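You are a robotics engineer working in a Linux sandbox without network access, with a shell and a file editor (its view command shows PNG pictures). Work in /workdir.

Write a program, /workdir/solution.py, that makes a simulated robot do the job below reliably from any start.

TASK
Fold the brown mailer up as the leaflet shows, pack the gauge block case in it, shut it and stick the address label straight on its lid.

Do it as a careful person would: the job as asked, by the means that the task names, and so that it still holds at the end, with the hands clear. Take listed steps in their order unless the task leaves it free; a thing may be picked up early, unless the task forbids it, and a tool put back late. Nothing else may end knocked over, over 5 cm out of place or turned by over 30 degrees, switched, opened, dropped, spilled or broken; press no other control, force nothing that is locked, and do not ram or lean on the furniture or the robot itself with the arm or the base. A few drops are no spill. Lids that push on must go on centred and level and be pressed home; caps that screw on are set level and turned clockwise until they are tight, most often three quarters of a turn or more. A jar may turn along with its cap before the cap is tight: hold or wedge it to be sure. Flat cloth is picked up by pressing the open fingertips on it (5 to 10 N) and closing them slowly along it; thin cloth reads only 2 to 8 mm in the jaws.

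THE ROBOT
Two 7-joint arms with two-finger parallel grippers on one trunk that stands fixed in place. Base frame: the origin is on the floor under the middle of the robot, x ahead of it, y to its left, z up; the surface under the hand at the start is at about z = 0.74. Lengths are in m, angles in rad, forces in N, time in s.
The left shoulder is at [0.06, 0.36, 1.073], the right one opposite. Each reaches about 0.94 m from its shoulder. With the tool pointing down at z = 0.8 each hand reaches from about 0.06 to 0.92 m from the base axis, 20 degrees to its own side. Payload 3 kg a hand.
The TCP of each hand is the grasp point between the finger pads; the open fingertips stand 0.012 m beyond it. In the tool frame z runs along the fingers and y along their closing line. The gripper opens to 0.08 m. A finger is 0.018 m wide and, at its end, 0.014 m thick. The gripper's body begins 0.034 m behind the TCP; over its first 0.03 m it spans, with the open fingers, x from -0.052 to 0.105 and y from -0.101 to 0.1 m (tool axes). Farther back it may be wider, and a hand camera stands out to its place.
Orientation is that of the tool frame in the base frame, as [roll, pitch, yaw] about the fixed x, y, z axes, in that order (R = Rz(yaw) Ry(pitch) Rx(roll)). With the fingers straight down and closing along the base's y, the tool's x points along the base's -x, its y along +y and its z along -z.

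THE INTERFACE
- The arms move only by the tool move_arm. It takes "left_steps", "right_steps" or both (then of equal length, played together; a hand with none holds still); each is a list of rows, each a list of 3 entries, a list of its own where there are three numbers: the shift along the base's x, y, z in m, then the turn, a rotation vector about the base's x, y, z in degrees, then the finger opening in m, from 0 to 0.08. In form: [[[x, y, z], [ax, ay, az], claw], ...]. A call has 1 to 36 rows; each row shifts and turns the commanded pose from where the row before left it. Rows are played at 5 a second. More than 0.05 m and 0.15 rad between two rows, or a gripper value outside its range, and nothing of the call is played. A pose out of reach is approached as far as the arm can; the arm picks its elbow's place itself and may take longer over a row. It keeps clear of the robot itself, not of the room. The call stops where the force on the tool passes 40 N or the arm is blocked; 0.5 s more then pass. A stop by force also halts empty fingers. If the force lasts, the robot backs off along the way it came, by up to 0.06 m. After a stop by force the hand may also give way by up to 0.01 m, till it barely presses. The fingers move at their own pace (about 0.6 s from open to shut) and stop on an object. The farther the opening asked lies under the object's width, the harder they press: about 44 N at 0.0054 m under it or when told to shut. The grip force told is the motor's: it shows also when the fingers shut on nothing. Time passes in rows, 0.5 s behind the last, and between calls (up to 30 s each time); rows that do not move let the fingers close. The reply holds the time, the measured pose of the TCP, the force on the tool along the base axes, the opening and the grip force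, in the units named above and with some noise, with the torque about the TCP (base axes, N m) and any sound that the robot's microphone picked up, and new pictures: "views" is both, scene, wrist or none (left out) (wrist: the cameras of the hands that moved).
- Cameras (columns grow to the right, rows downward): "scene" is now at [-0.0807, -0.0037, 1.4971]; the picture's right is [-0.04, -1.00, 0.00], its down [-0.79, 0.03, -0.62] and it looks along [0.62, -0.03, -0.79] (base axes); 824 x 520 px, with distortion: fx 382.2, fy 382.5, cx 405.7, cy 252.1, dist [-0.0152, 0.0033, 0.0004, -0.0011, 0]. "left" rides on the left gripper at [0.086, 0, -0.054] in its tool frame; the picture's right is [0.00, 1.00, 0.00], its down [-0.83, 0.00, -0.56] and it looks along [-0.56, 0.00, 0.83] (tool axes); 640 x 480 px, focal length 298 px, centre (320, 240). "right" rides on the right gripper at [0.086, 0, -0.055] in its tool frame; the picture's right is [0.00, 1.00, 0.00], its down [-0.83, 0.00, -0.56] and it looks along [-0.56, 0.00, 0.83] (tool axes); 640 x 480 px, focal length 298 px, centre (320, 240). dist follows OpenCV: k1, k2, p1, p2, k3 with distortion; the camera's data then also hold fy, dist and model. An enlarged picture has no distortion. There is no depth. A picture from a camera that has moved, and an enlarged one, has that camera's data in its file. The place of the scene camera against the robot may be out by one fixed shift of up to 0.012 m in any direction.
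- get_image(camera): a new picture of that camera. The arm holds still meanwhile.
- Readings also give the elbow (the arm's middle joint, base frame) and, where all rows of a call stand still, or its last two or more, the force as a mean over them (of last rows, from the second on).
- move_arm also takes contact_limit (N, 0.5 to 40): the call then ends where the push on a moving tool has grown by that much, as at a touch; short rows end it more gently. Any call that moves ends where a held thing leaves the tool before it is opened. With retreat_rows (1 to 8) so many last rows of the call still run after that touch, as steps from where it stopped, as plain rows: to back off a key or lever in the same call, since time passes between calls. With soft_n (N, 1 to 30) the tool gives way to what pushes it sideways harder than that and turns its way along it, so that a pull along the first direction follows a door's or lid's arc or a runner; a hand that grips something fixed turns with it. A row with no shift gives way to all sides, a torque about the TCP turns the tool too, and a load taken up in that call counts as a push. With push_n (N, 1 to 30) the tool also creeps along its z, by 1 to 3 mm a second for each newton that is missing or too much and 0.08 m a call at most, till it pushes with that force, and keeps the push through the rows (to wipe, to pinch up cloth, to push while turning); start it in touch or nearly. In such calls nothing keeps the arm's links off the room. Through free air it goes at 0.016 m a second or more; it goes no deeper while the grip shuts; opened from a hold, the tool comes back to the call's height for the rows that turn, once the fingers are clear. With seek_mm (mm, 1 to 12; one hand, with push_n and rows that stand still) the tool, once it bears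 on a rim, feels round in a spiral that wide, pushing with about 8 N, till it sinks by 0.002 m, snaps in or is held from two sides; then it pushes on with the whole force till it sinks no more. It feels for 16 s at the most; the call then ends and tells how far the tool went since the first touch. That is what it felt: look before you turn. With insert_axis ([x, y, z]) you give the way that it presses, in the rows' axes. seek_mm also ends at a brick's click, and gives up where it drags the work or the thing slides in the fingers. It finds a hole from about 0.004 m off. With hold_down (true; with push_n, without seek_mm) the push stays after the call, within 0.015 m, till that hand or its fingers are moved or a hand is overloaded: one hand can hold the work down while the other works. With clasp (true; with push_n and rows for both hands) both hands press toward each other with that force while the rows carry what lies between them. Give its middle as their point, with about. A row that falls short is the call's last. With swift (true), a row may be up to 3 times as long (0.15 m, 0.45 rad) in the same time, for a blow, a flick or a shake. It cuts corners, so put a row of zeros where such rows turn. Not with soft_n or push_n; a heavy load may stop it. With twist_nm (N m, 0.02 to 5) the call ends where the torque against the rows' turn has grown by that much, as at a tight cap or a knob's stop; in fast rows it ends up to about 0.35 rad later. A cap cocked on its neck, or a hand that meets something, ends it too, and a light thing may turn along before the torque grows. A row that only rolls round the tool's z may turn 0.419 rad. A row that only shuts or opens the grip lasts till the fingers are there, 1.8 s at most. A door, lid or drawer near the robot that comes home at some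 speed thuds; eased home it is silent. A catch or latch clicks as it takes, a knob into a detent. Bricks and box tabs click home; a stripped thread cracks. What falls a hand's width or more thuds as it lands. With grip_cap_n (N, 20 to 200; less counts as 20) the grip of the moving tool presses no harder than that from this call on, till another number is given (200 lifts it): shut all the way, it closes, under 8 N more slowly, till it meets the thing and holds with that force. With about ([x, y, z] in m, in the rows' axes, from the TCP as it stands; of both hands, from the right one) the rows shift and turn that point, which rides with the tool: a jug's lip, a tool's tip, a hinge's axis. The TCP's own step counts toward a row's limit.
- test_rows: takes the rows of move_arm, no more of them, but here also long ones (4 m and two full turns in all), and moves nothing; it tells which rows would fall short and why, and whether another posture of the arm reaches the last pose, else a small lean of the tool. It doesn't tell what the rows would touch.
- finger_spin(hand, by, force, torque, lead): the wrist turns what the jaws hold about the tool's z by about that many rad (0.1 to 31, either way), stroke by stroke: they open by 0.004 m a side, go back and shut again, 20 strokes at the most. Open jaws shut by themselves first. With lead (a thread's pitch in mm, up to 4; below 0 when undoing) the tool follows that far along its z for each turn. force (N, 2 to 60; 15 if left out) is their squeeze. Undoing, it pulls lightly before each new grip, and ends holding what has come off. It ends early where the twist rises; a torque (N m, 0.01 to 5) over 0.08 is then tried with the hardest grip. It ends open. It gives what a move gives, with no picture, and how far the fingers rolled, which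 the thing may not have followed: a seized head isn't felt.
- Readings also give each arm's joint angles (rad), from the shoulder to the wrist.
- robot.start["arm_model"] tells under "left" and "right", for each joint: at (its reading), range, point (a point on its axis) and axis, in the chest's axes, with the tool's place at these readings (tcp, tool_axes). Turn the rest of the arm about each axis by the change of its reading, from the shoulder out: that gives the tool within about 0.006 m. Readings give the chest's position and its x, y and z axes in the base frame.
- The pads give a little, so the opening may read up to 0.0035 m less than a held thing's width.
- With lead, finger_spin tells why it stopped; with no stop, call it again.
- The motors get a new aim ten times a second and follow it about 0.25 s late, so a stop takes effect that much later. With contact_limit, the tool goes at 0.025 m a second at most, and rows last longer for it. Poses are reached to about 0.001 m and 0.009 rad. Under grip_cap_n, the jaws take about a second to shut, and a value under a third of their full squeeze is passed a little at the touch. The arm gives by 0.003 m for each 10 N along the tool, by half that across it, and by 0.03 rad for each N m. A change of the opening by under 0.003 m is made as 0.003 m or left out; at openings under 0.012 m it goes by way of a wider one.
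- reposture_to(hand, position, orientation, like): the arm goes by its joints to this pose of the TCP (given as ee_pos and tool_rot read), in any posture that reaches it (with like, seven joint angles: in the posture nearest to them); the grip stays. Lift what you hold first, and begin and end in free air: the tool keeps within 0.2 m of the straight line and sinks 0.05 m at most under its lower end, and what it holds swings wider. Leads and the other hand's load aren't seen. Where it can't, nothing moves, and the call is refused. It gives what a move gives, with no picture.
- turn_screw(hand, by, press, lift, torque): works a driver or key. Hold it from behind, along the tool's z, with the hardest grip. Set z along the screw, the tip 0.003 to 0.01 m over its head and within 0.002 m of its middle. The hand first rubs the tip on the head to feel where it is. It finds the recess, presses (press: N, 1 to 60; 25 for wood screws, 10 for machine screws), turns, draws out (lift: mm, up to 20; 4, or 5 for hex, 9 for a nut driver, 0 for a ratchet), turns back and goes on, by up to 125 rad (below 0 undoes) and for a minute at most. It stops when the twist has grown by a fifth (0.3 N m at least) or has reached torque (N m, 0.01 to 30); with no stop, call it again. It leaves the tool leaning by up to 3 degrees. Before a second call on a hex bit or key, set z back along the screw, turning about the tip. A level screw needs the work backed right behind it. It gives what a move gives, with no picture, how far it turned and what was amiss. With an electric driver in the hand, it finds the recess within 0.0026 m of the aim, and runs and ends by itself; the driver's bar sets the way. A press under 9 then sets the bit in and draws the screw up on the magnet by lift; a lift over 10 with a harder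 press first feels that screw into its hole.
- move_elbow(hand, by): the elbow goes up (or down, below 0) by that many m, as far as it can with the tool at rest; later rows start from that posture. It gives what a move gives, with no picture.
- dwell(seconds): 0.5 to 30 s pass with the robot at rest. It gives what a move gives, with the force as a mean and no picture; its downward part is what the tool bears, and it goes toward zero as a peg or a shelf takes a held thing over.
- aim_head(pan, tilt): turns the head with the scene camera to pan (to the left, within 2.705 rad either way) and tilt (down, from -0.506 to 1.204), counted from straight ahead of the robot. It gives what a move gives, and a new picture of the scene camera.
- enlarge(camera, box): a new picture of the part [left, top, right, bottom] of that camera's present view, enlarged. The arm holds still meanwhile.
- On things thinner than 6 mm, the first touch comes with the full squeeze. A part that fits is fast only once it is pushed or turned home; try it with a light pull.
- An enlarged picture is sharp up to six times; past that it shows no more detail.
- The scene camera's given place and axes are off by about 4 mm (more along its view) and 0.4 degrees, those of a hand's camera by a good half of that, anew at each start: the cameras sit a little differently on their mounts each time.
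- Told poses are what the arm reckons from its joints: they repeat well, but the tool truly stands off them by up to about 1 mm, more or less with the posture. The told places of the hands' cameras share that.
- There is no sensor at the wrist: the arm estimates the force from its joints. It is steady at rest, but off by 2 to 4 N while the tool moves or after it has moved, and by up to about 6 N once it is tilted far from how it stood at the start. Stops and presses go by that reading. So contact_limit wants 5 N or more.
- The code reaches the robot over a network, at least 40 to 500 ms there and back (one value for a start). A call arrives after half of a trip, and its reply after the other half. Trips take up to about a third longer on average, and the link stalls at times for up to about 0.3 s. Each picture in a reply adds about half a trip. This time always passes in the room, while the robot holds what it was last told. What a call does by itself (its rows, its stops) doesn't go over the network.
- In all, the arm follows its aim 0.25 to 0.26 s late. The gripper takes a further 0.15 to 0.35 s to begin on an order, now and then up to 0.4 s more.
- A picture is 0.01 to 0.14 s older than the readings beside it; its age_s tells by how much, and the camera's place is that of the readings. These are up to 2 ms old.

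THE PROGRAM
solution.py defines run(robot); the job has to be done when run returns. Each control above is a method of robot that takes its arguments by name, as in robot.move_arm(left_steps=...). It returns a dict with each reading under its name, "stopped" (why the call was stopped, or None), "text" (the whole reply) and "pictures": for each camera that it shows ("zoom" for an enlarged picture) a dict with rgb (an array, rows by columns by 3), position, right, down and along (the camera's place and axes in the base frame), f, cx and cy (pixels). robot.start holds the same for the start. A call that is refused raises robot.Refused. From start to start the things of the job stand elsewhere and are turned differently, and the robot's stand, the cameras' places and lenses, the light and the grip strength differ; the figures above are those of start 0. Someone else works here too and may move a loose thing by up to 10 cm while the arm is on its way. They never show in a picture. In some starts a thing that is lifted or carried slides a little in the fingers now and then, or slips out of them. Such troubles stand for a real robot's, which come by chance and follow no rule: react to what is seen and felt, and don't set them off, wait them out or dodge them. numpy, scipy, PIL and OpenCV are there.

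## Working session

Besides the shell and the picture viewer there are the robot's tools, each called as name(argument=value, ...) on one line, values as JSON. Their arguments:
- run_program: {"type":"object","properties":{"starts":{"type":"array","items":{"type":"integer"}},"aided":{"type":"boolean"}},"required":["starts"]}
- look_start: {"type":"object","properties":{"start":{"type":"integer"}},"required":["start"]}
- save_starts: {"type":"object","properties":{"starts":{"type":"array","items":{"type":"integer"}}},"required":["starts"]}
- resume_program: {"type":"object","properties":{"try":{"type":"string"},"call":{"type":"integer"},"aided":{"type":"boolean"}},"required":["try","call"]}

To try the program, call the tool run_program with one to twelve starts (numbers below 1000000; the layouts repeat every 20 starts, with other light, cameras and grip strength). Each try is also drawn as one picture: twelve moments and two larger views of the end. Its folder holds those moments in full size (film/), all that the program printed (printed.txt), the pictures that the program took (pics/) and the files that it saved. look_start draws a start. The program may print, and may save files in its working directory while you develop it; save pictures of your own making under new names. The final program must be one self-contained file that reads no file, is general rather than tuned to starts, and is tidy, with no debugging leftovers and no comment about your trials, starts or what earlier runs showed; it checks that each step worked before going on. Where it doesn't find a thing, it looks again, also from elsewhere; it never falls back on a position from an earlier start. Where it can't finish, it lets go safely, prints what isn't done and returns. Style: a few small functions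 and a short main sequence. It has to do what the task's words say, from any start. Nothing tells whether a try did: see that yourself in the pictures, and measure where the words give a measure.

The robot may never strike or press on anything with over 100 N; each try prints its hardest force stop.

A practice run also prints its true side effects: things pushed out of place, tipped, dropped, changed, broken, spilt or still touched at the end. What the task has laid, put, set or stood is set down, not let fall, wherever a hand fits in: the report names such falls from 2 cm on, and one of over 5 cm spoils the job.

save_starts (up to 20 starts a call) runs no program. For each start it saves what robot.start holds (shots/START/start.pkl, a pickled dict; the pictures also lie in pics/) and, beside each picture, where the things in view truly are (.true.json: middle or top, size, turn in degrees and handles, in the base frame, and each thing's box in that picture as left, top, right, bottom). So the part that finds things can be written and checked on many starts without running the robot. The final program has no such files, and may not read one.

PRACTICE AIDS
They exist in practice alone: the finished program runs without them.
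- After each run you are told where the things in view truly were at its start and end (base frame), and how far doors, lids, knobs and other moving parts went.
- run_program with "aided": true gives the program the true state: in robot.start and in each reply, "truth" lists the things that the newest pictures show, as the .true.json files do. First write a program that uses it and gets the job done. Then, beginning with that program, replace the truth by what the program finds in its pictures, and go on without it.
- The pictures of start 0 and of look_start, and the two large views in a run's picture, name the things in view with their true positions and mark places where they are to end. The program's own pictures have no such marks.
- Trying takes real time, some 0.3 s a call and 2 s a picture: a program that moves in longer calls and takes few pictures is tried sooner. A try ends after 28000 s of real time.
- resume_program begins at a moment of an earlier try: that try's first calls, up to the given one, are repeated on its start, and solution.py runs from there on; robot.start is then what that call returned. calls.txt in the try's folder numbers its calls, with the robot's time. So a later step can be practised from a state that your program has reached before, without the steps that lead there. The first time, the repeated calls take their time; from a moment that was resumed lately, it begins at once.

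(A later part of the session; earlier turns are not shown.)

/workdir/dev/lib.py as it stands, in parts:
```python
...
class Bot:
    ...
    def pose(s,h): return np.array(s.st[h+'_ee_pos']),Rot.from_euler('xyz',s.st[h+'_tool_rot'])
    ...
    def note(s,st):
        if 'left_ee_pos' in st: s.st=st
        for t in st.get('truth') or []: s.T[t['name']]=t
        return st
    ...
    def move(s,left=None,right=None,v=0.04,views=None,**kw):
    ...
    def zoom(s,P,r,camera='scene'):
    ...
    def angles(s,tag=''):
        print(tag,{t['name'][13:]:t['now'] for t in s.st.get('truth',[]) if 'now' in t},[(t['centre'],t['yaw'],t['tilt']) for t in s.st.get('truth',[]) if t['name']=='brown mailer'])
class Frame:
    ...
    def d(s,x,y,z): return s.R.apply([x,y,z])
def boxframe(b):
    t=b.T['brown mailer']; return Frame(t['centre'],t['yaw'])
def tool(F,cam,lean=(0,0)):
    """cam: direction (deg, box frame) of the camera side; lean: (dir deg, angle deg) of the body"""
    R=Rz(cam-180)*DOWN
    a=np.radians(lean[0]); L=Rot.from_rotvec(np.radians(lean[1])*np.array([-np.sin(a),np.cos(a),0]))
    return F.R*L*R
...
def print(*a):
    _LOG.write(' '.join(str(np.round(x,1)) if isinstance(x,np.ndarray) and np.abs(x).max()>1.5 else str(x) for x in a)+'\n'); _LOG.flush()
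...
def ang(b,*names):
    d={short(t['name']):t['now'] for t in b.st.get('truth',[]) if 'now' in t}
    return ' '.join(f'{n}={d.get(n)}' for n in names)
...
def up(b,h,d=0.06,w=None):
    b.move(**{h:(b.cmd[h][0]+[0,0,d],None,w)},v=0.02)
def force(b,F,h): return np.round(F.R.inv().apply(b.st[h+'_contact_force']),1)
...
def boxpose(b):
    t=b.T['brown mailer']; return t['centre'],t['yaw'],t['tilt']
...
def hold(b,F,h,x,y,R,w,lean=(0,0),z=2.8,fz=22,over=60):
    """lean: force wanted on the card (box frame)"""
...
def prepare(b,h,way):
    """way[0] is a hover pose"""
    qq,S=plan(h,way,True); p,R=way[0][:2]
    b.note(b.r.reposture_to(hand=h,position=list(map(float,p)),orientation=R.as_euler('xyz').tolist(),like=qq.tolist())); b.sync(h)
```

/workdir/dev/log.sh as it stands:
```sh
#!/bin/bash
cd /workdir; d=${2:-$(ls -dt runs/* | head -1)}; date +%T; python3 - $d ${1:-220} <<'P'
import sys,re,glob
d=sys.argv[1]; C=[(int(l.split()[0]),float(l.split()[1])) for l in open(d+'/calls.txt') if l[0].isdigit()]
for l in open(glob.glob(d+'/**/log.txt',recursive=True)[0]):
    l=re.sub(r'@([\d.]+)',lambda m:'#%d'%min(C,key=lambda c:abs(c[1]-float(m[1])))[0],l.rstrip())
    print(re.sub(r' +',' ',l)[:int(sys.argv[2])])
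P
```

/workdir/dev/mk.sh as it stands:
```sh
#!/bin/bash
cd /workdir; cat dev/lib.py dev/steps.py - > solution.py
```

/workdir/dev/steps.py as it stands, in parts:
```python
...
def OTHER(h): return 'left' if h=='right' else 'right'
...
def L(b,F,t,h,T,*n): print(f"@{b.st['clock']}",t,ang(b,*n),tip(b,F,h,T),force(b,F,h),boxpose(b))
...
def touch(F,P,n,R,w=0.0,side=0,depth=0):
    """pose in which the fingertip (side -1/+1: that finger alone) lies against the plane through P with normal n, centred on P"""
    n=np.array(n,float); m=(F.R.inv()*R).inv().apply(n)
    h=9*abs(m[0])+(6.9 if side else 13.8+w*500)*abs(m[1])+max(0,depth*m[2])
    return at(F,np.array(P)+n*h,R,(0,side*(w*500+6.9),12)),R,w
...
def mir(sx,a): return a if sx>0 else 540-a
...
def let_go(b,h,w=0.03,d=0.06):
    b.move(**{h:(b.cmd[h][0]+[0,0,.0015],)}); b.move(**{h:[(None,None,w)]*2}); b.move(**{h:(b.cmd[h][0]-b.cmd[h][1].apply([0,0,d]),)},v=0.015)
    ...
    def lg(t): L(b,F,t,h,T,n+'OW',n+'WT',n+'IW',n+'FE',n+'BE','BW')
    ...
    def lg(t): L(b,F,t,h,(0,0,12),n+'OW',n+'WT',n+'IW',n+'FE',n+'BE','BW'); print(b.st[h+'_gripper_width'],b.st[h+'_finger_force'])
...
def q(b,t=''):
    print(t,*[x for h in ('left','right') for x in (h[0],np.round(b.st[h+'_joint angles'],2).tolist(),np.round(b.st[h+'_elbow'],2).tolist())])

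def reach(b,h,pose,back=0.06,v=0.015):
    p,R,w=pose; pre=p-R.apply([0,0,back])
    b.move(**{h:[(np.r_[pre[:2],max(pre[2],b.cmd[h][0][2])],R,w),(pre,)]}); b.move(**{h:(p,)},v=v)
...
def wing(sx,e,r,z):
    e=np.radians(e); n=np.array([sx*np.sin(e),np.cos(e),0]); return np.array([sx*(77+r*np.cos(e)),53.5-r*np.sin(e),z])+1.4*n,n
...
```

```bash
cd /workdir; cat dev/geo.py; cat dev/layouts.py; cat dev/rect.py; cat dev/mont.py
```

```text
import numpy as np, cv2, itertools
from scipy.spatial import ConvexHull
from scipy.spatial.transform import Rotation as Rot
def Rz(d): return Rot.from_euler('z',d,degrees=True)
def Ry(d): return Rot.from_euler('y',d,degrees=True)
def Rx(d): return Rot.from_euler('x',d,degrees=True)
DOWN=Rot.from_euler('xyz',[np.pi,0,np.pi])
def uniq(D):
    out=[]
    for d in D:
        d=d/np.linalg.norm(d)
        if all(abs(d@o)<0.995 for o in out): out.append(d)
    return np.array(out)
class P:
    def __init__(s,name,V,N=None,E=None,F=None):
        s.name=name; s.V=np.array(V,float)
        if N is None:
            h=ConvexHull(s.V); N=uniq(h.equations[:,:3]); E=[]; F=h.simplices
            for i,nb in enumerate(h.neighbors):
                for j in nb:
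                    c=np.cross(h.equations[i,:3],h.equations[j,:3])
                    if np.linalg.norm(c)>1e-3: E.append(c)
            E=uniq(E)
        s.N,s.E,s.F=N,E,F; s.lo=s.V.min(0); s.hi=s.V.max(0)
    def tf(s,M,t): return P(s.name,s.V@M.T+t,s.N@M.T,s.E@M.T,s.F)
def gap(A,B,far=25):
    g=max((A.lo-B.hi).max(),(B.lo-A.hi).max())
    if g>far: return g
    C=np.cross(A.E[:,None],B.E[None]).reshape(-1,3); n=np.linalg.norm(C,axis=1); C=C[n>1e-4]/n[n>1e-4,None]
    D=np.r_[A.N,B.N,C]; a=A.V@D.T; b=B.V@D.T
    return max(g,np.maximum(a.min(0)-b.max(0),b.min(0)-a.max(0)).max())
def loft(name,*sec): return P(name,[(x,y,z) for z,xs,ys in sec for x in xs for y in ys])
def ring(r,z): return [(r*np.cos(a),r*np.sin(a),z) for a in np.arange(8)*np.pi/4]
FING=[[loft('tip'+n,(12,(-9,9),(0,13.8*s)),(-9,(-9,9),(0,14.5*s))),loft('fin'+n,(-9,(-9,9),(3*s,14.5*s)),(-25,(-10.5,10.5),(10*s,26*s)),(-35,(-10.5,10.5),(10*s,26*s)))] for s,n in((1,'+'),(-1,'-'))]
BODY=[loft('body',(-34.5,(-15,15),(-92,92)),(-48,(-21,21),(-101,101)),(-100,(-24,24),(-98,98))),
 loft('mid',(-36,(-16,16),(-30,30)),(-90,(-32,32),(-30,30)),(-100,(-32,32),(-30,30))),
 loft('black',(-45,(-52,-28),(-18,18)),(-87,(-52,-28),(-18,18))),
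 P('cam',[(x,y,z) for x,z in((76,-62),(94,-49),(112,-73),(94,-86)) for y in(-20,20)]),
 P('brk',[(x,y,z) for x,z in((28,-90),(32,-102),(80,-70),(85,-81)) for y in(-8,8)]),
 P('l7',ring(47,-105)+ring(47,-260)),loft('pilot',(-120,(-25,25),(-90,0)),(-160,(-25,25),(-90,0)))]
def hand(p,R,w):
    M=R.as_matrix(); p=np.array(p,float)
    return [f.tf(M,p+M[:,1]*s*w/2) for s,fs in zip((1,-1),FING) for f in fs]+[b.tf(M,p) for b in BODY]
def tool(cam,lean=(0,0)):
    a=np.radians(lean[0]); return Rot.from_rotvec(np.radians(lean[1])*np.array([-np.sin(a),np.cos(a),0]))*Rz(cam-180)*DOWN
def prism(n,pts): return P(n,[(x,y,z) for x,y in pts for z in(0,2.5)])
def sym(pts): return pts+[(-x,y) for x,y in pts]
def symy(pts): return pts+[(x,-y) for x,y in pts]
TREE={'B':(None,None,None,prism('B',sym(symy([(87,51.5)])))),
 'FW':('B',(0,-52.5),(-1,0),prism('FW',sym([(86,-53),(86,-101.5)]))),
 'BW':('B',(0,52.5),(1,0),prism('BW',sym([(86,53),(86,101)]))),
 'L':('BW',(0,101.3),(1,0),prism('L',sym([(78,102),(78,203)]))),
 'TF':('L',(0,203),(1,0),prism('TF',sym([(73,203),(73,225),(66,241),(52,247)])))}
for s,n in((1,'R'),(-1,'L')):
    m=lambda pts:[(s*x,y) for x,y in pts]; ear=[(85,55.5),(130,55.5),(134,59.5),(134,84),(109,98.5),(85,100)]
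    TREE[n+'BE']=('BW',(85*s,0),(0,-s),prism(n+'BE',m(ear))); TREE[n+'FE']=('FW',(85*s,0),(0,-s),prism(n+'FE',[(x,-y) for x,y in m(ear)]))
    TREE[n+'OW']=('B',(88*s,0),(0,-s),prism(n+'OW',m(symy([(88,54.2),(137.3,54.2)]))))
    TREE[n+'WT']=(n+'OW',(137.3*s,0),(0,-s),prism(n+'WT',m(symy([(137.3,50.5),(144,50.5)]))))
    TREE[n+'IW']=(n+'WT',(144*s,0),(0,-s),prism(n+'IW',m(symy([(144,50),(192,47)]))))
    TREE[n+'LW']=('L',(77*s,0),(0,-s),prism(n+'LW',m([(77,105),(89,109),(97,115),(104,123),(112,136),(117.5,148),(117.5,184),(77,197.5)])))
def frames(**a):
    T={}
    for k,(par,piv,ax,_) in TREE.items():
        if par is None: T[k]=(np.eye(3),np.zeros(3)); continue
        M=Rot.from_rotvec(np.radians(a.get(k,0))*np.array([*ax,0])).as_matrix(); c=np.array([*piv,1.25]); M0,t0=T[par]
        T[k]=(M0@M,M0@(c-M@c)+t0)
    return T
def card(**a): return [TREE[k][3].tf(*t) for k,t in frames(**a).items()]
TABLE=loft('table',(0,(-900,900),(-900,900)),(-200,(-900,900),(-900,900)))
def clear(A,B,lim=8,skip=()):
    out=[(round(float(g),1),a.name,b.name) for a in A for b in B if not any(a.name.startswith(x) and b.name.startswith(y) for x,y in skip) for g in [gap(a,b)] if g<lim]
    return sorted(out)
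def draw(groups,az=-60,el=30,S=1.6,size=(600,520),c=(0,20,70)):
    a,e=np.radians([az,el]); v=np.array([np.cos(a)*np.cos(e),np.sin(a)*np.cos(e),np.sin(e)]); r=np.array([-np.sin(a),np.cos(a),0]); u=np.cross(v,r)
    W,H=size; im=np.full((H,W,3),255,np.uint8); zb=np.full((H,W),-1e9); yy,xx=np.mgrid[:H,:W]
    for parts,col in groups:
        for p in parts:
            Q=np.c_[W/2+S*(p.V-c)@r,H/2-S*(p.V-c)@u,p.V@v]
            for f in p.F:
                t=Q[f]; n=np.cross(t[1]-t[0],t[2]-t[0])
                if abs(n[2])<1e-6: continue
                m=np.zeros((H,W),np.uint8); cv2.fillConvexPoly(m,np.round(t[:,:2]).astype(int),1); m=m>0
                z=np.clip(t[0,2]-(n[0]*(xx[m]-t[0,0])+n[1]*(yy[m]-t[0,1]))/n[2],t[:,2].min(),t[:,2].max()); k=z>zb[m]
                nn=np.cross(p.V[f[1]]-p.V[f[0]],p.V[f[2]]-p.V[f[0]]); nn/=np.linalg.norm(nn)
                zb[yy[m][k],xx[m][k]]=z[k]; im[yy[m][k],xx[m][k]]=np.array(col)*(0.5+0.5*abs(nn@np.array([.3,-.5,.81])))
    return im
CARD,LC,RC=(110,170,220),(255,170,150),(150,230,150)
def touch(P,n,R,w=0.0,side=0,depth=0):
    n=np.array(n,float); m=R.inv().apply(n)
    h=9*abs(m[0])+(6.9 if side else 13.8+w/2)*abs(m[1])+max(0,depth*m[2])
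    return np.array(P)+n*h-R.apply((0,side*(w/2+6.9),12)),R,w
def ear(sx,sy,e,r,z):
    e=np.radians(e); n=np.array([sx*np.sin(e),sy*np.cos(e),0])
    return np.array([sx*(85+r*np.cos(e)),sy*(52.5-r*np.sin(e)),z])+1.4*n,n
import sys; sys.path.insert(0,'/workdir/dev')
from rect import *
import pickle
def truth(s):
    T={}
    for c in ['scene','left','right']:
        for t in json.load(open(f'/workdir/shots/{s}/pics/000_{c}.true.json'))['things']: T[t['name']]=t
    return T
if __name__=='__main__':
    S=360; out=[]
    for s in range(20):
        c=load(f'shots/{s}/pics/000_scene.png')
        Y,X=np.meshgrid(np.arange(0.5,-0.55,-1/S),np.arange(0.95,0.15,-1/S)); u=proj(c,np.stack([X,Y,X*0+.74],-1)).astype(np.float32)
        im=cv2.remap(c['rgb'][:,:,::-1].copy(),u[...,0],u[...,1],cv2.INTER_LINEAR)
        P=lambda x,y:(int((0.5-y)*S),int((0.95-x)*S))
        for x in np.arange(.2,.95,.1): cv2.line(im,P(x,.5),P(x,.48),(0,0,255),1); cv2.putText(im,f'{x:.1f}',P(x,.48),0,.3,(0,0,255))
        for y in np.arange(-.5,.5,.1): cv2.line(im,P(.15,y),P(.18,y),(0,0,255),1+(abs(y)<.01))
        for k,t in truth(s).items():
            if 'size' in t and 'centre' in t:
                a=np.radians(t['yaw']); e=np.array([np.cos(a),np.sin(a)]); f=np.array([-e[1],e[0]])
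                cv2.polylines(im,[np.array([P(*(t['centre'][:2]+i*e*t['size'][0]/2+j*f*t['size'][1]/2)) for i,j in((1,1),(1,-1),(-1,-1),(-1,1))])],True,(0,255,0),1)
        cv2.putText(im,str(s),(30,20),0,.7,(255,0,0),2); out.append(im)
    cv2.imwrite('dev/m.png',np.vstack([np.hstack(out[i:i+5]) for i in range(0,20,5)]))
import cv2,json,numpy as np,glob
def load(f):
    c=json.load(open(f[:-4]+'.json')); c['rgb']=cv2.imread(f)[:,:,::-1].copy(); return c
def proj(c,P):
    d=P-np.array(c['position']); z=d@np.array(c['along'])
    x=d@np.array(c['right'])/z; y=d@np.array(c['down'])/z
    if 'dist' in c:
        k1,k2,p1,p2,k3=c['dist']; r=x*x+y*y; g=1+k1*r+k2*r*r+k3*r**3
        x,y=x*g+2*p1*x*y+p2*(r+2*x*x),y*g+p1*(r+2*y*y)+2*p2*x*y
    return np.stack([c['cx']+c['f']*x,c['cy']+c.get('fy',c['f'])*y],-1)
if __name__=='__main__':
    a=np.radians(-104); ex=np.array([np.cos(a),np.sin(a),0]); ey=np.array([-np.sin(a),np.cos(a),0])
    X,Y=np.meshgrid(np.arange(-0.21,0.21,0.00025),np.arange(0.26,-0.12,-0.00025))
    P=np.array([0.465,-0.039,0.7425])+X[...,None]*ex+Y[...,None]*ey
    out=np.zeros(X.shape+(3,),np.uint8)
    for f in ['runs/003_start0/pics/001_right.png']+sorted(glob.glob('runs/003_start0/pics/00[2-8]_zoom.png')):
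        c=load(f); u=proj(c,P).astype(np.float32)-0.5
        im=cv2.remap(c['rgb'],u[...,0],u[...,1],cv2.INTER_CUBIC); m=(u[...,0]>3)&(u[...,0]<636)&(u[...,1]>3)&(u[...,1]<476)
        out[m]=im[m]
    cv2.imwrite('dev/blank_raw.png',out[:,:,::-1])
    for x in range(-200,210,20):
        cv2.line(out,((x+210)*4,0),((x+210)*4,2000),(0,0,255),1); cv2.putText(out,str(x),((x+210)*4+2,14),0,0.5,(255,0,0),1)
    for y in range(-100,260,20):
        cv2.line(out,(0,(260-y)*4),(2000,(260-y)*4),(0,0,255),1); cv2.putText(out,str(y),(2,(260-y)*4-2),0,0.5,(255,0,0),1)
    cv2.imwrite('dev/blank.png',out[:,:,::-1])
import sys,glob,cv2,numpy as np,os
def mont(files,out,cols=None,w=None):
    ims=[cv2.imread(f) for f in files]
    n=len(ims); cols=cols or (1 if n==1 else 2 if n<=4 else 3 if n<=9 else 4)
    w=w or min(824,1800//cols)
    ims=[cv2.resize(i,(w,int(i.shape[0]*w/i.shape[1])),interpolation=cv2.INTER_AREA) for i in ims]
    h=max(i.shape[0] for i in ims)
    W=np.zeros((h*((n+cols-1)//cols),w*cols,3),np.uint8)
    for k,(i,f) in enumerate(zip(ims,files)):
        cv2.putText(i,os.path.basename(f)[:-4],(3,14),0,0.5,(0,0,255),1,cv2.LINE_AA)
        W[k//cols*h:k//cols*h+i.shape[0],k%cols*w:k%cols*w+w]=i
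    cv2.imwrite(out,W)
if __name__=='__main__':
    # mont.py run pattern [from to] [cols] [w]
    run=sys.argv[1]
    d=sorted(glob.glob('/workdir/runs/*'),key=os.path.getmtime)[-1] if run=='last' else glob.glob(f'/workdir/runs/{int(run):03d}_*')[0]
    f=sorted(glob.glob(f'{d}/pics/*{sys.argv[2]}*.png'))
    if len(sys.argv)>4: f=[x for x in f if int(sys.argv[3])<=int(os.path.basename(x).split('_')[0])<=int(sys.argv[4])]
    mont(f,'/workdir/dev/m.png',*map(int,sys.argv[5:])); print(d,len(f))
```

```bash
cd /workdir; ls runs/056_start0 runs/056_start0/film runs/057_start0 runs/057_start0/pics; ls dev; tail -30 solution.py
```

```text
runs/056_start0:
calls.txt
film
film.png
log.txt
pics
printed.txt
solution.py

runs/056_start0/film:
00_321s.png
01_324s.png
02_343s.png
03_343s.png
04_363s.png
05_384s.png
06_406s.png
07_427s.png
08_451s.png
09_451s.png
10_475s.png
11_478s.png

runs/057_start0:
calls.txt
film
film.png
log.txt
pics
printed.txt
solution.py

runs/057_start0/pics:
270_zoom.json
270_zoom.png
271_scene.json
271_scene.png
272_zoom.json
272_zoom.png
283_zoom.json
283_zoom.png
arm.py
blank.png
blank_raw.png
geo.py
hand.py
layouts.py
lib.py
list.py
list2.py
log.sh
m.png
m0.png
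m1.png
mk.sh
mont.py
rect.py
steps.py
tmp.py
def reach(b,h,pose,back=0.06,v=0.015):
    p,R,w=pose; pre=p-R.apply([0,0,back])
    b.move(**{h:[(np.r_[pre[:2],max(pre[2],b.cmd[h][0][2])],R,w),(pre,)]}); b.move(**{h:(p,)},v=v)
def ready(b,h,cam,lean=(0,0),X=230,Y=-20,w=None):
    F=boxframe(b); s=1 if h=='right' else -1
    b.move(**{h:[(np.r_[b.cmd[h][0][:2],max(b.cmd[h][0][2],0.97)],None,w),(F.p(s*X,Y,260),)]})
    posture(b,h,F.p(s*X,Y,260),tool(F,cam,lean),elbow=(0.2,0.58,1.25))
def wing(sx,e,r,z):
    e=np.radians(e); n=np.array([sx*np.sin(e),np.cos(e),0]); return np.array([sx*(77+r*np.cos(e)),53.5-r*np.sin(e),z])+1.4*n,n
def grip_tuck(b,sx,X=10,Y=54.5,press=2.5):
    F=boxframe(b); h='right' if sx>0 else 'left'; c=mir(sx,0); R=tool(F,c,(c,28))
    reach(b,h,(F.p(sx*X,Y,174),R,.035)); b.move(**{h:[(None,None,0.0)]*2}); b.move(**{h:(F.p(sx*X,Y,174-press),)},v=0.001)
    print('grip',b.st[h+'_gripper_width'],force(b,F,h),boxpose(b),ang(b,'L','TF'))
def wings(b,sx,top=156):
    F=boxframe(b); h='right' if sx>0 else 'left'; mv=lambda way,**k:b.move(**{h:way},**k); n=h[0].upper(); T=(0,0,12)
    def Q(e):
        c=mir(sx,np.interp(e,[30,150],[360,320])); return touch(F,*wing(sx,e,33,116),tool(F,c,(c,38)),0,0,12)
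    reach(b,h,Q(-24)); b.zoom(F.p(sx*40,50,110),0.13)
    for a0,a1 in((-24,12),(12,48),(48,90),(90,132),(132,top)):
        mv([Q(a) for a in np.linspace(a0,a1,(a1-a0)//6+1)[1:]]); L(b,F,a1,h,T,n+'LW','L','TF')
    b.note(b.r.dwell(seconds=5)); b.zoom(F.p(sx*40,50,110),0.13)
    mv([Q(a) for a in range(top-8,75,-8)]); mv((b.cmd[h][0]-b.cmd[h][1].apply([0,0,.06]),),v=.02); L(b,F,'rest',h,T,n+'LW','L','TF')
def run(robot):
    b=Bot(robot); z=lambda:(b.zoom(np.array([.40,-.06,.82]),0.17),b.angles())
    z(); F=boxframe(b)
    ready(b,'left',180,(180,28)); ready(b,'right',0,(0,38)); q(b)
    grip_tuck(b,-1); wings(b,1); q(b); let_go(b,'left')
    ready(b,'left',180,(180,38)); ready(b,'right',0,(0,28)); z()
    grip_tuck(b,1); wings(b,-1); q(b); let_go(b,'right')
    ready(b,'left',180); ready(b,'right',0); z()
```

View /workdir/start0/pics/000_scene.png

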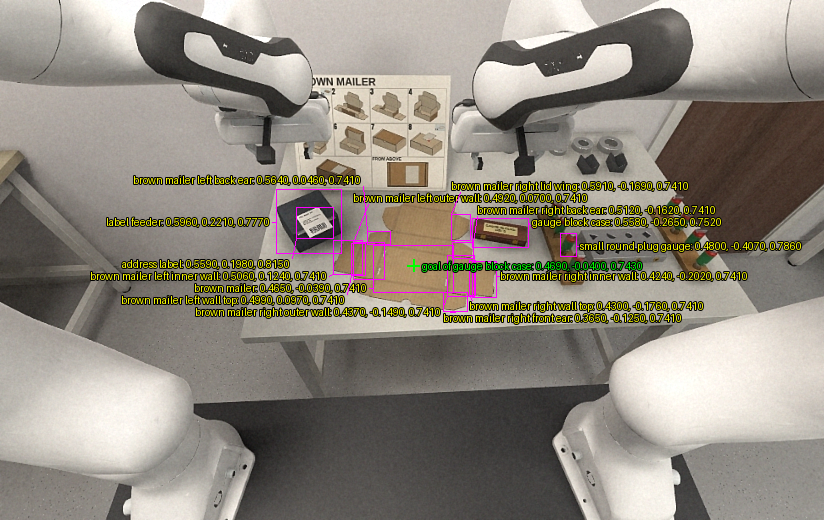

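```bash
cd /workdir; python3 - <<'E'
s=open('dev/steps.py').read()
i=s.index('def grip_tuck')
s=s[:i]+'''def hover(pose,back=0.06,z=0.99):
    p,R=pose[:2]; pre=p-R.apply([0,0,back]); return [(np.r_[pre[:2],max(z,pre[2])],R),(pre,R)]
def stage(b,h,way,w,out=0.0):
    """bring hand h, by its joints, to a hover pose from which way can be followed"""
    F=boxframe(b); s=1 if h=='right' else -1; H=hover(way[0]); H=[(H[0][0]+F.d(s*out,0,0),H[0][1])]+H
    b.move(**{h:(np.r_[b.cmd[h][0][:2],max(b.cmd[h][0][2],0.99)],None,w)})
    prepare(b,h,H+way)
def grip_tuck(b,sx,X=10,Y=54.5,press=2.5):
    F=boxframe(b); h='right' if sx>0 else 'left'; c=mir(sx,0); R=tool(F,c,(c,28))
    stage(b,h,[(F.p(sx*X,Y,174),R)],.035,.08)
    reach(b,h,(F.p(sx*X,Y,174),R,.035)); b.move(**{h:[(None,None,0.0)]*2}); b.move(**{h:(F.p(sx*X,Y,174-press),)},v=0.001)
    print('grip',b.st[h+'_gripper_width'],force(b,F,h),boxpose(b),ang(b,'L','TF'))
def wings(b,sx,top=162):
    F=boxframe(b); h='right' if sx>0 else 'left'; mv=lambda way,**k:b.move(**{h:way},**k); n=h[0].upper(); T=(0,0,12)
    def Q(e):
        c=mir(sx,np.interp(e,[30,150],[360,335])); return touch(F,*wing(sx,e,33,116),tool(F,c,(c,35)),0,0,12)
    stage(b,h,[Q(e) for e in range(-24,top+1,12)],0,.06); grip_tuck(b,-sx)
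    reach(b,h,Q(-24)); b.zoom(F.p(sx*40,50,110),0.13)
    for a0,a1 in((-24,48),(48,90),(90,132),(132,top)):
        mv([Q(a) for a in np.linspace(a0,a1,(a1-a0)//6+1)[1:]]); L(b,F,a1,h,T,n+'LW','L','TF')
    b.note(b.r.dwell(seconds=5)); b.zoom(F.p(sx*40,50,110),0.13)
    mv([Q(a) for a in range(top-8,75,-8)]); mv((b.cmd[h][0]-b.cmd[h][1].apply([0,0,.06]),),v=.02); L(b,F,'rest',h,T,n+'LW','L','TF')
    mv((b.cmd[h][0]+F.d(sx*.1,0,.1),)); let_go(b,OTHER(h)); b.move(**{OTHER(h):(b.cmd[OTHER(h)][0]+F.d(-sx*.1,0,.03),)})
'''
open('dev/steps.py','w').write(s)
E
dev/mk.sh <<'E'
def run(robot):
    b=Bot(robot); z=lambda:(b.zoom(np.array([.40,-.06,.82]),0.17),b.angles())
    z(); wings(b,1); q(b); z(); wings(b,-1); q(b); z()
E
```

```text
(no output)
```

resume_program(try="056_start0", call=221, aided=true)

```text
start 0: the program crashed; ended at 521 s after 21 calls; force stops 0; side effects: mailer flap is still touched; picture: runs/058_start0/film.png
truly, at the start (base frame, m): brown mailer middle [0.465, -0.039, 0.741], turned -104.0 degrees; gauge block case middle [0.558, -0.265, 0.752], turned -106.0 degrees; brown mailer inside top [0.469, -0.04, 0.743], turned -104.0 degrees; address label middle [0.559, 0.198, 0.815], turned -59.0 degrees; label feeder middle [0.596, 0.221, 0.777], turned -59.0 degrees; brown mailer left inner wall middle [0.506, 0.124, 0.741], turned to 0.0 degrees (shut 90.0, open 0.0); brown mailer right wall top middle [0.43, -0.176, 0.741], turned to 0.0 degrees (shut 90.0, open 0.0); brown mailer right inner wall middle [0.424, -0.202, 0.741], turned to 0.0 degrees (shut 90.0, open 0.0); brown mailer right back ear middle [0.512, -0.162, 0.741], turned to 0.0 degrees (shut 90.0, open 0.0); brown mailer left wall top middle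 [0.499, 0.097, 0.741], turned to 0.0 degrees (shut 90.0, open 0.0); brown mailer right outer wall middle [0.437, -0.149, 0.741], turned to -0.0 degrees (shut 90.0, open 0.0); brown mailer left outer wall middle [0.492, 0.07, 0.741], turned to -0.0 degrees (shut 90.0, open 0.0); small round plug gauge middle [0.48, -0.407, 0.786], turned -90.0 degrees; brown mailer right lid wing middle [0.591, -0.169, 0.741], turned to 0.0 degrees (shut 90.0, open 0.0); brown mailer left back ear middle [0.564, 0.046, 0.741], turned to 0.0 degrees (shut 90.0, open 0.0); brown mailer right front ear middle [0.365, -0.125, 0.741], turned to -0.0 degrees (shut 90.0, open 0.0)
truly, at the end (base frame, m): brown mailer middle [0.368, -0.061, 0.743], turned -90.0 degrees; gauge block case middle [0.552, -0.295, 0.752], turned -99.0 degrees; brown mailer inside top [0.372, -0.061, 0.744], turned -90.0 degrees; address label middle [0.506, 0.189, 0.741], turned -58.0 degrees; brown mailer tuck flap middle [0.425, -0.061, 0.913], turned to 1.9 degrees (shut 90.0, open 0.0); brown mailer right lid wing middle [0.406, -0.136, 0.843], turned to 94.1 degrees (shut 90.0, open 0.0); brown mailer lid middle [0.424, -0.06, 0.841], turned to -0.1 degrees (shut 90.0, open 0.0); brown mailer right wall top middle [0.369, -0.146, 0.792], turned to 88.7 degrees (shut 90.0, open 0.0); brown mailer left lid wing middle [0.423, 0.034, 0.843], turned to 0.1 degrees (shut 90.0, open 0.0); brown mailer right outer wall middle [0.369, -0.149, 0.768], turned to 89.4 degrees (shut 90.0, open 0.0); brown mailer right inner wall middle [0.369, -0.142, 0.768], turned to 90.5 degrees (shut 90.0, open 0.0); brown mailer right front ear middle [0.339, -0.146, 0.767], turned to 89.4 degrees (shut 90.0, open 0.0); brown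 mailer back wall middle [0.421, -0.06, 0.766], turned to 89.7 degrees (shut 90.0, open 0.0); brown mailer left wall top middle [0.369, 0.025, 0.792], turned to 85.9 degrees (shut 90.0, open 0.0); brown mailer left inner wall middle [0.368, 0.021, 0.768], turned to 93.2 degrees (shut 90.0, open 0.0); brown mailer left outer wall middle [0.368, 0.028, 0.768], turned to 89.4 degrees (shut 90.0, open 0.0)
truly, parts that move: brown mailer left inner wall turns from 90 (shut) to 0 (open) degrees: 0 at the start, 0 to 93.2 on the way, 93.2 at the end; brown mailer right wall top turns from 90 (shut) to 0 (open) degrees: 0 at the start, 0 to 88.8 on the way, 88.7 at the end; brown mailer right inner wall turns from 90 (shut) to 0 (open) degrees: 0 at the start, 0 to 90.5 on the way, 90.5 at the end; brown mailer right back ear turns from 90 (shut) to 0 (open) degrees: 0 at the start, 0 to 0 on the way, 0 at the end; brown mailer left wall top turns from 90 (shut) to 0 (open) degrees: 0 at the start, 0 to 86 on the way, 85.9 at the end; brown mailer right outer wall turns from 90 (shut) to 0 (open) degrees: -0 at the start, -0 to 89.4 on the way, 89.4 at the end; brown mailer left outer wall turns from 90 (shut) to 0 (open) degrees: -0 at the start, -0 to 89.4 on the way, 89.4 at the end; brown mailer right lid wing turns from 90 (shut) to 0 (open) degrees: 0 at the start, 0 to 159.9 on the way, 94.1 at the end
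Traceback (most recent call last):
  File "solution.py", line 419, in run
    z(); wings(b,1); q(b); z(); wings(b,-1); q(b); z()
         ~~~~~^^^^^
  File "solution.py", line 415, in wings
    mv([Q(a) for a in range(top-8,75,-8)]); mv((b.cmd[h][0]-b.cmd[h][1].apply([0,0,.06]),),v=.02); L(b,F,'rest',h,T,n+'LW','L','TF')
                                            ~~^^^^^^^^^^^^^^^^^^^^^^^^^^^^^^^^^^^^^^^^^^^^^^^^^^^
  File "solution.py", line 407, in <lambda>
    F=boxframe(b); h='right' if sx>0 else 'left'; mv=lambda way,**k:b.move(**{h:way},**k); n=h[0].upper(); T=(0,0,12)
                                                                    ~~~~~~^^^^^^^^^^^^^^^
  File "solution.py", line 61, in move
    if why: q(s); raise SystemError('blocked')
                  ^^^^^^^^^^^^^^^^^^^^^^^^^^^^
SystemError: blocked
```

```bash
cd /workdir; dev/log.sh; python3 dev/mont.py last zoom
```

```text
16:04:06
 LFE=89 LIW=93 LLW=0 LOW=89 LWT=86 RFE=89 RLW=0 ROW=89 RWT=89 TF=1 ([0.371, -0.061, 0.741], -90.0, 0)
plan right [-1.74, 1.37, 1.72, 2.63, -0.91, 1.01, -0.83] [0.87, 1.46, 2.85, 1.48] [-1.29, 1.2, 1.29, 2.73, -1.99, 0.55, 0.5]
plan left [-1.13, 1.19, 1.69, 2.53, -1.14, 0.85, -0.24] [1.68, 2.7, 1.87, 1.96] [-0.68, 1.13, 1.4, 2.33, -1.33, 0.66, -0.02]
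grip 0.0024 [-1.4 1.1 6.7] ([0.372, -0.061, 0.742], -90.0, 0) L=0.3 TF=0.5
#235 48 RLW=38.9 L=-1.8 TF=1.8 [111.6 40.8 116.8] [0.4 6.5 0.7] ([0.366, -0.06, 0.742], -91.0, 0)
#236 90 RLW=87.5 L=-1.8 TF=2.1 [ 88.9 20.8 116.5] [ 2.3 2.2 -0.7] ([0.367, -0.06, 0.742], -91.0, 1)
#237 132 RLW=130.1 L=-1.0 TF=2.2 [ 65. 20.4 116.6] [ 4.2 1.3 -0.4] ([0.367, -0.059, 0.743], -90.0, 1)
#238 162 RLW=159.9 L=-0.4 TF=2.3 [ 50.8 26.6 116.5] [ 2.7 -0.3 0.3] ([0.367, -0.06, 0.743], -90.0, 2)
 >> right hand out of reach, approached as far as the arm can: row 2 (row 2: the arm would meet the robot's body; short by 0.019 m and 0.0 rad)
OFF right [ 0.0035 0.0223 -0.032 ] 0.3 ["right hand out of reach, approached as far as the arm can: row 2 (row 2: the arm would meet the robot's body; short by 0.019 m and 0.0 rad)"]
 l [-0.69, 1.16, 1.41, 2.33, -1.36, 0.69, -0.01] [0.34, 0.48, 1.19] r [-1.5, 1.05, 1.33, 2.82, -1.46, 0.39, -0.24] [0.16, -0.64, 1.21]
/workdir/runs/058_start0 4
```

```bash
cd /workdir; cat >> dev/steps.py <<'E'
def shift(b,x,y,yaw=-90):
    F=boxframe(b); G=Frame((x,y),yaw); h='left'
    g=lambda F,z,w:(F.p(-35,-53,z),tool(F,180),w)
    stage(b,h,[g(F,40,0),g(G,40,0)],.03); reach(b,h,g(F,40,.03)); b.move(left=[g(F,40,0)]*2)
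    b.move(left=[g(F,46,0),g(G,46,0)],v=0.015); b.move(left=g(G,40.5,0),v=0.002); b.move(left=[g(G,40.5,0.03),g(G,40.5,0.03),g(G,90,.03),(G.p(-120,-70,200),)],v=0.015)
E
dev/mk.sh <<'E'
def run(robot):
    b=Bot(robot); z=lambda:(b.zoom(np.array([.46,-.03,.82]),0.17),b.angles())
    z(); shift(b,.46,-.03); z(); wings(b,1); q(b); z(); wings(b,-1); q(b); z(); L(b,boxframe(b),'end','left',(0,0,0))
E
```

```text
(no output)
```

resume_program(try="056_start0", call=221, aided=true)

```text
start 0: the program ran to its end; ended at 594 s after 61 calls; force stops 0; side effects: none; picture: runs/059_start0/film.png
truly, at the start (base frame, m): brown mailer middle [0.465, -0.039, 0.741], turned -104.0 degrees; gauge block case middle [0.558, -0.265, 0.752], turned -106.0 degrees; brown mailer inside top [0.469, -0.04, 0.743], turned -104.0 degrees; address label middle [0.559, 0.198, 0.815], turned -59.0 degrees; label feeder middle [0.596, 0.221, 0.777], turned -59.0 degrees; brown mailer left inner wall middle [0.506, 0.124, 0.741], turned to 0.0 degrees (shut 90.0, open 0.0); brown mailer right wall top middle [0.43, -0.176, 0.741], turned to 0.0 degrees (shut 90.0, open 0.0); brown mailer right inner wall middle [0.424, -0.202, 0.741], turned to 0.0 degrees (shut 90.0, open 0.0); brown mailer right back ear middle [0.512, -0.162, 0.741], turned to 0.0 degrees (shut 90.0, open 0.0); brown mailer left wall top middle [0.499, 0.097, 0.741], turned to 0.0 degrees (shut 90.0, open 0.0); brown mailer right outer wall middle [0.437, -0.149, 0.741], turned to -0.0 degrees (shut 90.0, open 0.0); brown mailer left outer wall middle [0.492, 0.07, 0.741], turned to -0.0 degrees (shut 90.0, open 0.0); small round plug gauge middle [0.48, -0.407, 0.786], turned -90.0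 degrees; brown mailer right lid wing middle [0.591, -0.169, 0.741], turned to 0.0 degrees (shut 90.0, open 0.0); brown mailer left back ear middle [0.564, 0.046, 0.741], turned to 0.0 degrees (shut 90.0, open 0.0); brown mailer right front ear middle [0.365, -0.125, 0.741], turned to -0.0 degrees (shut 90.0, open 0.0)
truly, at the end (base frame, m): brown mailer middle [0.459, -0.028, 0.741], turned -90.0 degrees; gauge block case middle [0.552, -0.295, 0.752], turned -99.0 degrees; brown mailer inside top [0.463, -0.028, 0.743], turned -90.0 degrees; address label middle [0.506, 0.189, 0.741], turned -58.0 degrees; brown mailer tuck flap middle [0.512, -0.028, 0.913], turned to 1.0 degrees (shut 90.0, open 0.0); brown mailer right lid wing middle [0.494, -0.104, 0.843], turned to 92.6 degrees (shut 90.0, open 0.0); brown mailer lid middle [0.512, -0.028, 0.841], turned to -0.3 degrees (shut 90.0, open 0.0); brown mailer right wall top middle [0.459, -0.113, 0.791], turned to 88.6 degrees (shut 90.0, open 0.0); brown mailer left lid wing middle [0.495, 0.049, 0.843], turned to 91.1 degrees (shut 90.0, open 0.0); brown mailer right outer wall middle [0.459, -0.116, 0.766], turned to 89.4 degrees (shut 90.0, open 0.0); brown mailer right inner wall middle [0.459, -0.109, 0.767], turned to 90.6 degrees (shut 90.0, open 0.0); brown mailer right front ear middle [0.429, -0.113, 0.765], turned to 89.4 degrees (shut 90.0, open 0.0); brown mailer back wall middle [0.512, -0.028, 0.766], turned to 89.9 degrees (shut 90.0, open 0.0); label feeder middle [0.595, 0.221, 0.777], turned -59.0 degrees; brown mailer left wall top middle [0.459, 0.058, 0.791], turned to 85.8 degrees (shut 90.0, open 0.0); brown mailer left outer wall middle [0.459, 0.061, 0.766], turned to 89.4 degrees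 (shut 90.0, open 0.0)
truly, parts that move: brown mailer left inner wall turns from 90 (shut) to 0 (open) degrees: 0 at the start, 0 to 93.3 on the way, 93.3 at the end; brown mailer right wall top turns from 90 (shut) to 0 (open) degrees: 0 at the start, 0 to 88.8 on the way, 88.6 at the end; brown mailer right inner wall turns from 90 (shut) to 0 (open) degrees: 0 at the start, 0 to 90.6 on the way, 90.6 at the end; brown mailer right back ear turns from 90 (shut) to 0 (open) degrees: 0 at the start, 0 to 0 on the way, 0 at the end; brown mailer left wall top turns from 90 (shut) to 0 (open) degrees: 0 at the start, 0 to 86 on the way, 85.8 at the end; brown mailer right outer wall turns from 90 (shut) to 0 (open) degrees: -0 at the start, -0 to 89.4 on the way, 89.4 at the end; brown mailer left outer wall turns from 90 (shut) to 0 (open) degrees: -0 at the start, -0 to 89.4 on the way, 89.4 at the end; brown mailer right lid wing turns from 90 (shut) to 0 (open) degrees: 0 at the start, 0 to 157.2 on the way, 92.6 at the end
```

```bash
cd /workdir; dev/log.sh; python3 dev/mont.py last zoom
```

```text
16:08:10
 LFE=89 LIW=93 LLW=0 LOW=89 LWT=86 RFE=89 RLW=0 ROW=89 RWT=89 TF=1 ([0.371, -0.061, 0.741], -90.0, 0)
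plan left [-0.6, 1.17, 1.79, 2.35, -1.13, 1.44, 0.2] [1.51, 2.95, 1.45, 1.41] [-0.54, 1.27, 1.26, 2.26, -1.53, 1.15, 0.09]
 BW=90 FW=90 LFE=89 LIW=93 LLW=0 LOW=89 LWT=86 L=0 RLW=0 RWT=89 TF=1 ([0.459, -0.029, 0.741], -90.0, 0)
plan right [-1.44, 1.27, 1.63, 2.36, -0.87, 0.95, -0.84] [1.52, 1.41, 2.29, 1.48] [-0.96, 0.97, 1.17, 2.44, -1.76, 0.29, 0.48]
plan left [-1.11, 1.13, 1.62, 2.34, -0.98, 0.85, -0.49] [2.01, 2.86, 1.9, 1.98] [-0.7, 1.11, 1.34, 2.18, -1.13, 0.66, -0.31]
grip 0.0024 [-0.6 1. 6.7] ([0.46, -0.028, 0.742], -90.0, 0) L=0.3 TF=0.3
#244 48 RLW=41.0 L=-0.7 TF=0.4 [111.4 40.4 116.5] [-0.6 5.3 0.3] ([0.457, -0.028, 0.742], -91.0, 0)
#245 90 RLW=86.3 L=-1.1 TF=1.0 [ 88.8 20. 116.5] [1.3 1.6 0.5] ([0.458, -0.027, 0.742], -91.0, 0)
#246 132 RLW=126.5 L=-1.0 TF=1.1 [ 65.9 20.6 116.4] [ 3.9 1.7 -0.3] ([0.458, -0.027, 0.742], -90.0, 0)
#247 162 RLW=157.1 L=-0.5 TF=1.3 [ 51.6 26.7 116. ] [ 2. 0.6 -1.4] ([0.458, -0.027, 0.742], -90.0, 1)
#251 rest RLW=92.7 L=-0.3 TF=1.1 [128.6 15.1 165.3] [-1.7 2. -2.2] ([0.458, -0.028, 0.742], -90.0, 1)
 l [-1.17, 1.1, 1.64, 2.36, -0.92, 0.85, -0.55] [0.24, 0.58, 1.22] r [-1.79, 1.23, 1.78, 2.64, -0.84, 0.86, -0.7] [0.08, -0.66, 1.19]
 BW=90 LFE=89 LIW=93 LLW=0 LOW=89 LWT=86 L=-0 RLW=93 RWT=89 TF=1 ([0.458, -0.028, 0.741], -90.0, 0)
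plan left [-1.31, 1.25, 1.61, 2.35, -0.91, 0.88, -0.73] [1.6, 1.48, 2.01, 1.5] [-0.77, 0.97, 1.16, 2.35, -1.8, 0.32, 0.63]
plan right [-1.28, 1.08, 1.65, 2.41, -0.88, 0.84, -0.64] [2.08, 2.72, 2.12, 2.25] [-0.86, 1.01, 1.35, 2.29, -1.02, 0.6, -0.44]
grip 0.0024 [-0.1 2.3 5.1] ([0.46, -0.028, 0.742], -90.0, 0) L=-0.1 TF=0.5
#269 48 LLW=43.0 L=-1.0 TF=0.8 [-111.5 40.8 116.4] [-0.9 3.5 2. ] ([0.457, -0.028, 0.742], -89.0, 0)
#270 90 LLW=86.6 L=-1.0 TF=1.3 [-89.1 19.9 115.9] [-2.9 0.4 0.9] ([0.458, -0.028, 0.742], -89.0, 0)
#271 132 LLW=125.9 L=-0.9 TF=1.4 [-65.1 19.9 116.6] [-3.3 0.5 -0.6] ([0.458, -0.029, 0.742], -90.0, 0)
#272 162 LLW=156.4 L=-0.5 TF=1.5 [-51. 27.3 116.2] [-2.3 -2.5 0.9] ([0.458, -0.029, 0.742], -90.0, 1)
#276 rest LLW=91.1 L=-0.3 TF=1.2 [-128.6 14.8 165.6] [ 0.2 -0.3 -0.9] ([0.459, -0.028, 0.742], -90.0, 1)
 l [-1.65, 1.18, 1.77, 2.64, -0.89, 0.76, -0.56] [0.12, 0.65, 1.21] r [-1.35, 1.07, 1.67, 2.43, -0.84, 0.85, -0.69] [0.2, -0.61, 1.23]
 BW=90 FW=90 LLW=91 LWT=86 L=-0 RFE=89 RIW=91 RLW=93 ROW=89 RWT=89 TF=1 ([0.459, -0.028, 0.741], -90.0, 0)
#281 end [-235.5 12.7 275.1] [-0.4 0.2 0.8] ([0.459, -0.028, 0.741], -90.0, 0)
/workdir/runs/059_start0 9
```

View /workdir/dev/m.png

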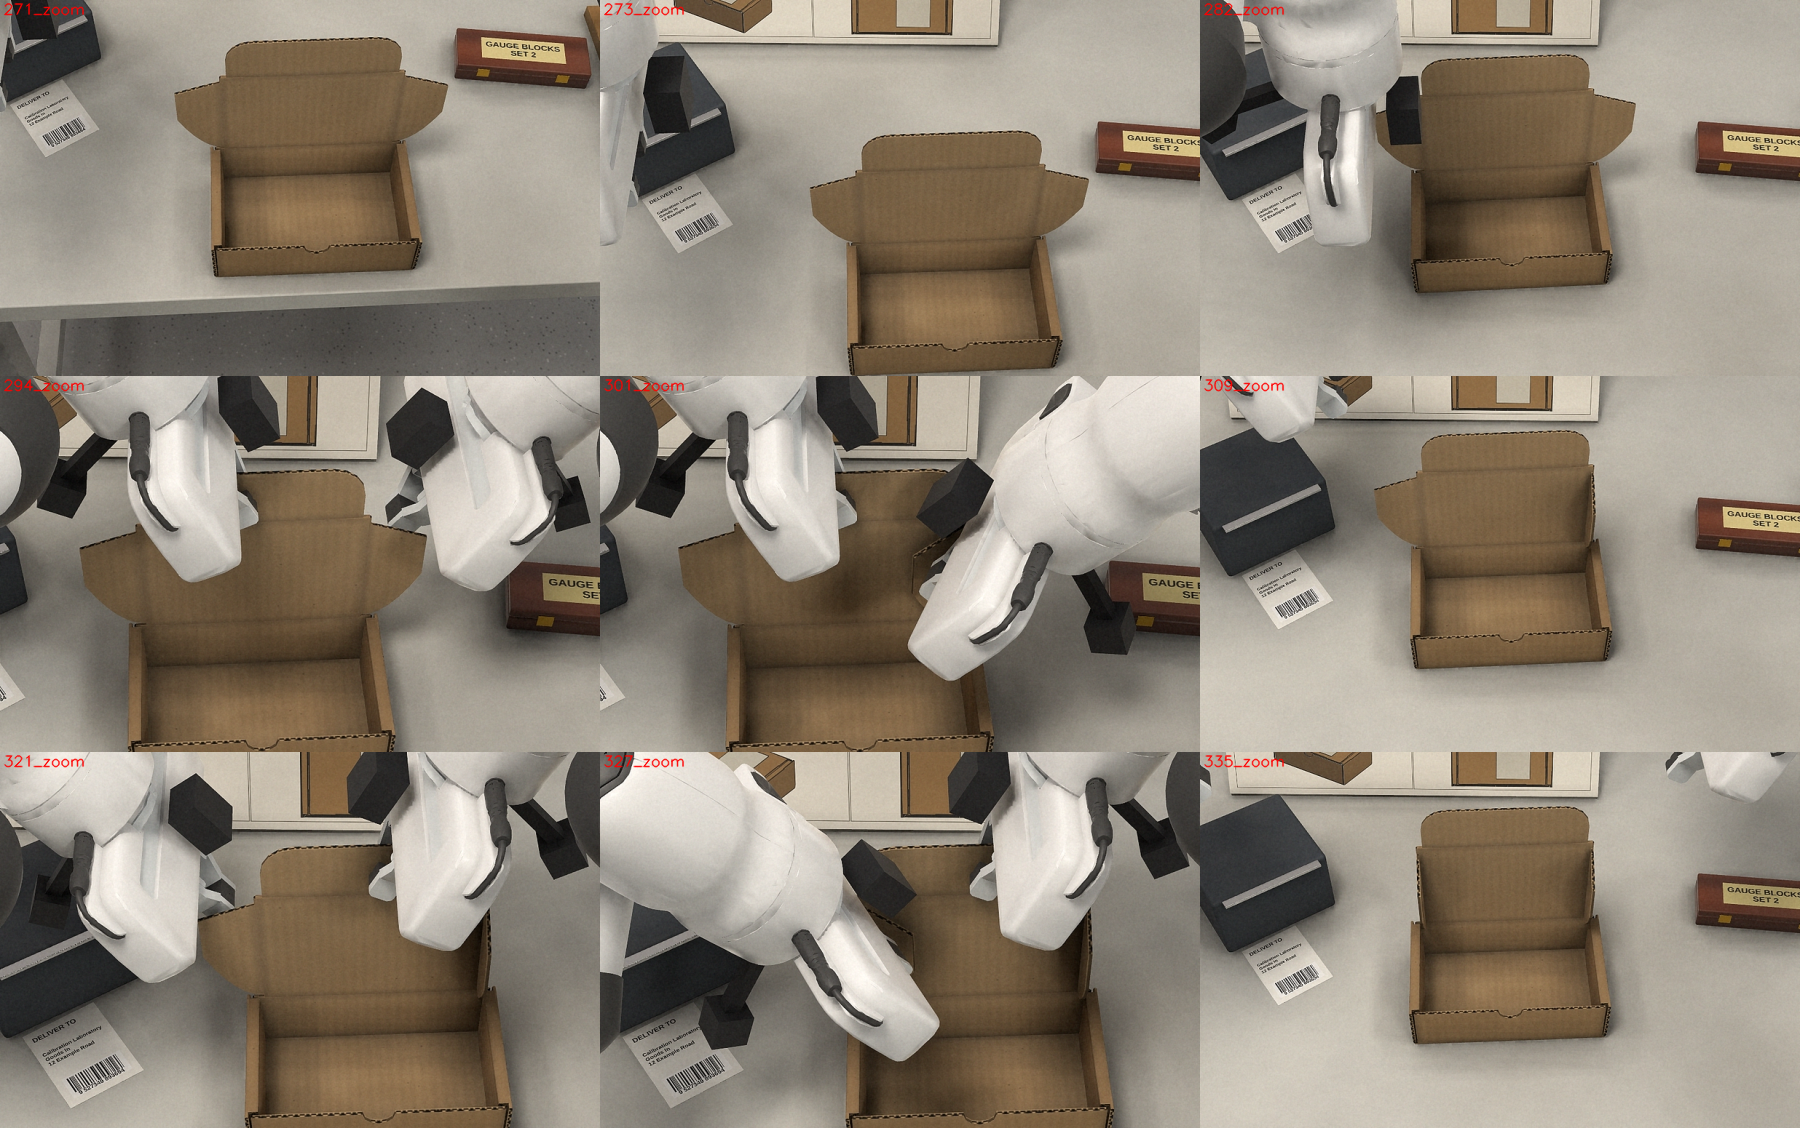

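```bash
cd /workdir; cat >> dev/steps.py <<'E'
def hold_side(b,sx,Y=-25,fz=24):
    F=boxframe(b); h='right' if sx>0 else 'left'; c=mir(sx,0); R=tool(F,c,(c,22))
    stage(b,h,[(F.p(sx*85,Y,64),R)],0,.03)
    hold(b,F,h,sx*85,Y,R,0.0,z=52,fz=fz,over=40)
def pack(b):
    F=boxframe(b); t=b.T['gauge block case']; yaw=(t['yaw']+180)%180-180; C=Frame(t['centre'],yaw); h='right'; mv=lambda way,**k:b.move(**{h:way},**k)
    z=24; G=lambda F,y,k,w=None:(F.p(0,y,z+k),tool(F,0),w)
    way=[G(C,0,0),G(C,0,90),G(F,-62,90),G(F,-62,62),G(F,0,62),G(F,0,3)]
    stage(b,h,way,.08); reach(b,h,G(C,0,0,.08)); f0=force(b,F,h); mv([G(C,0,0,0)]*3); print('grip',b.st['right_gripper_width'],b.st['right_finger_force'])
    mv(way[1],v=.015); b.note(b.r.dwell(seconds=1)); print('weight',force(b,F,h)-f0)
    hold_side(b,-1); lg=lambda t:L(b,F,t,h,(0,0,12),'L','BW','FW','RWT','LWT','RIW','LIW'); lg('held')
    mv([G(F,-62,90),G(F,-62,62)],v=.02); b.zoom(F.p(0,0,50),.15)
    mv(G(F,-30,62),v=.005); lg('-30'); mv(G(F,0,62),v=.005); lg('0'); b.zoom(F.p(0,0,50),.15)
    mv(G(F,0,30),v=.004); lg('30'); mv(G(F,0,10),v=.004); lg('10'); mv(G(F,0,2.5),v=.002); lg('down'); b.zoom(F.p(0,0,50),.15)
    mv([G(F,0,2.5,.057)]*3); lg('open'); mv([G(F,0,45),G(F,-40,70),G(F,-70,110)],v=.006); lg('out'); up(b,'left',.05)
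    b.move(left=(F.p(-200,-20,250),),right=(F.p(200,-20,250),))
E
dev/mk.sh <<'E'
def run(robot):
    b=Bot(robot); z=lambda:(b.zoom(np.array([.46,-.03,.82]),0.17),b.angles())
    b.note(b.r.get_image(camera='scene')); b.zoom(np.array([.55,-.29,.76]),.1); z(); pack(b); z(); L(b,boxframe(b),'end','left',(0,0,0))
E
```

```text
(no output)
```

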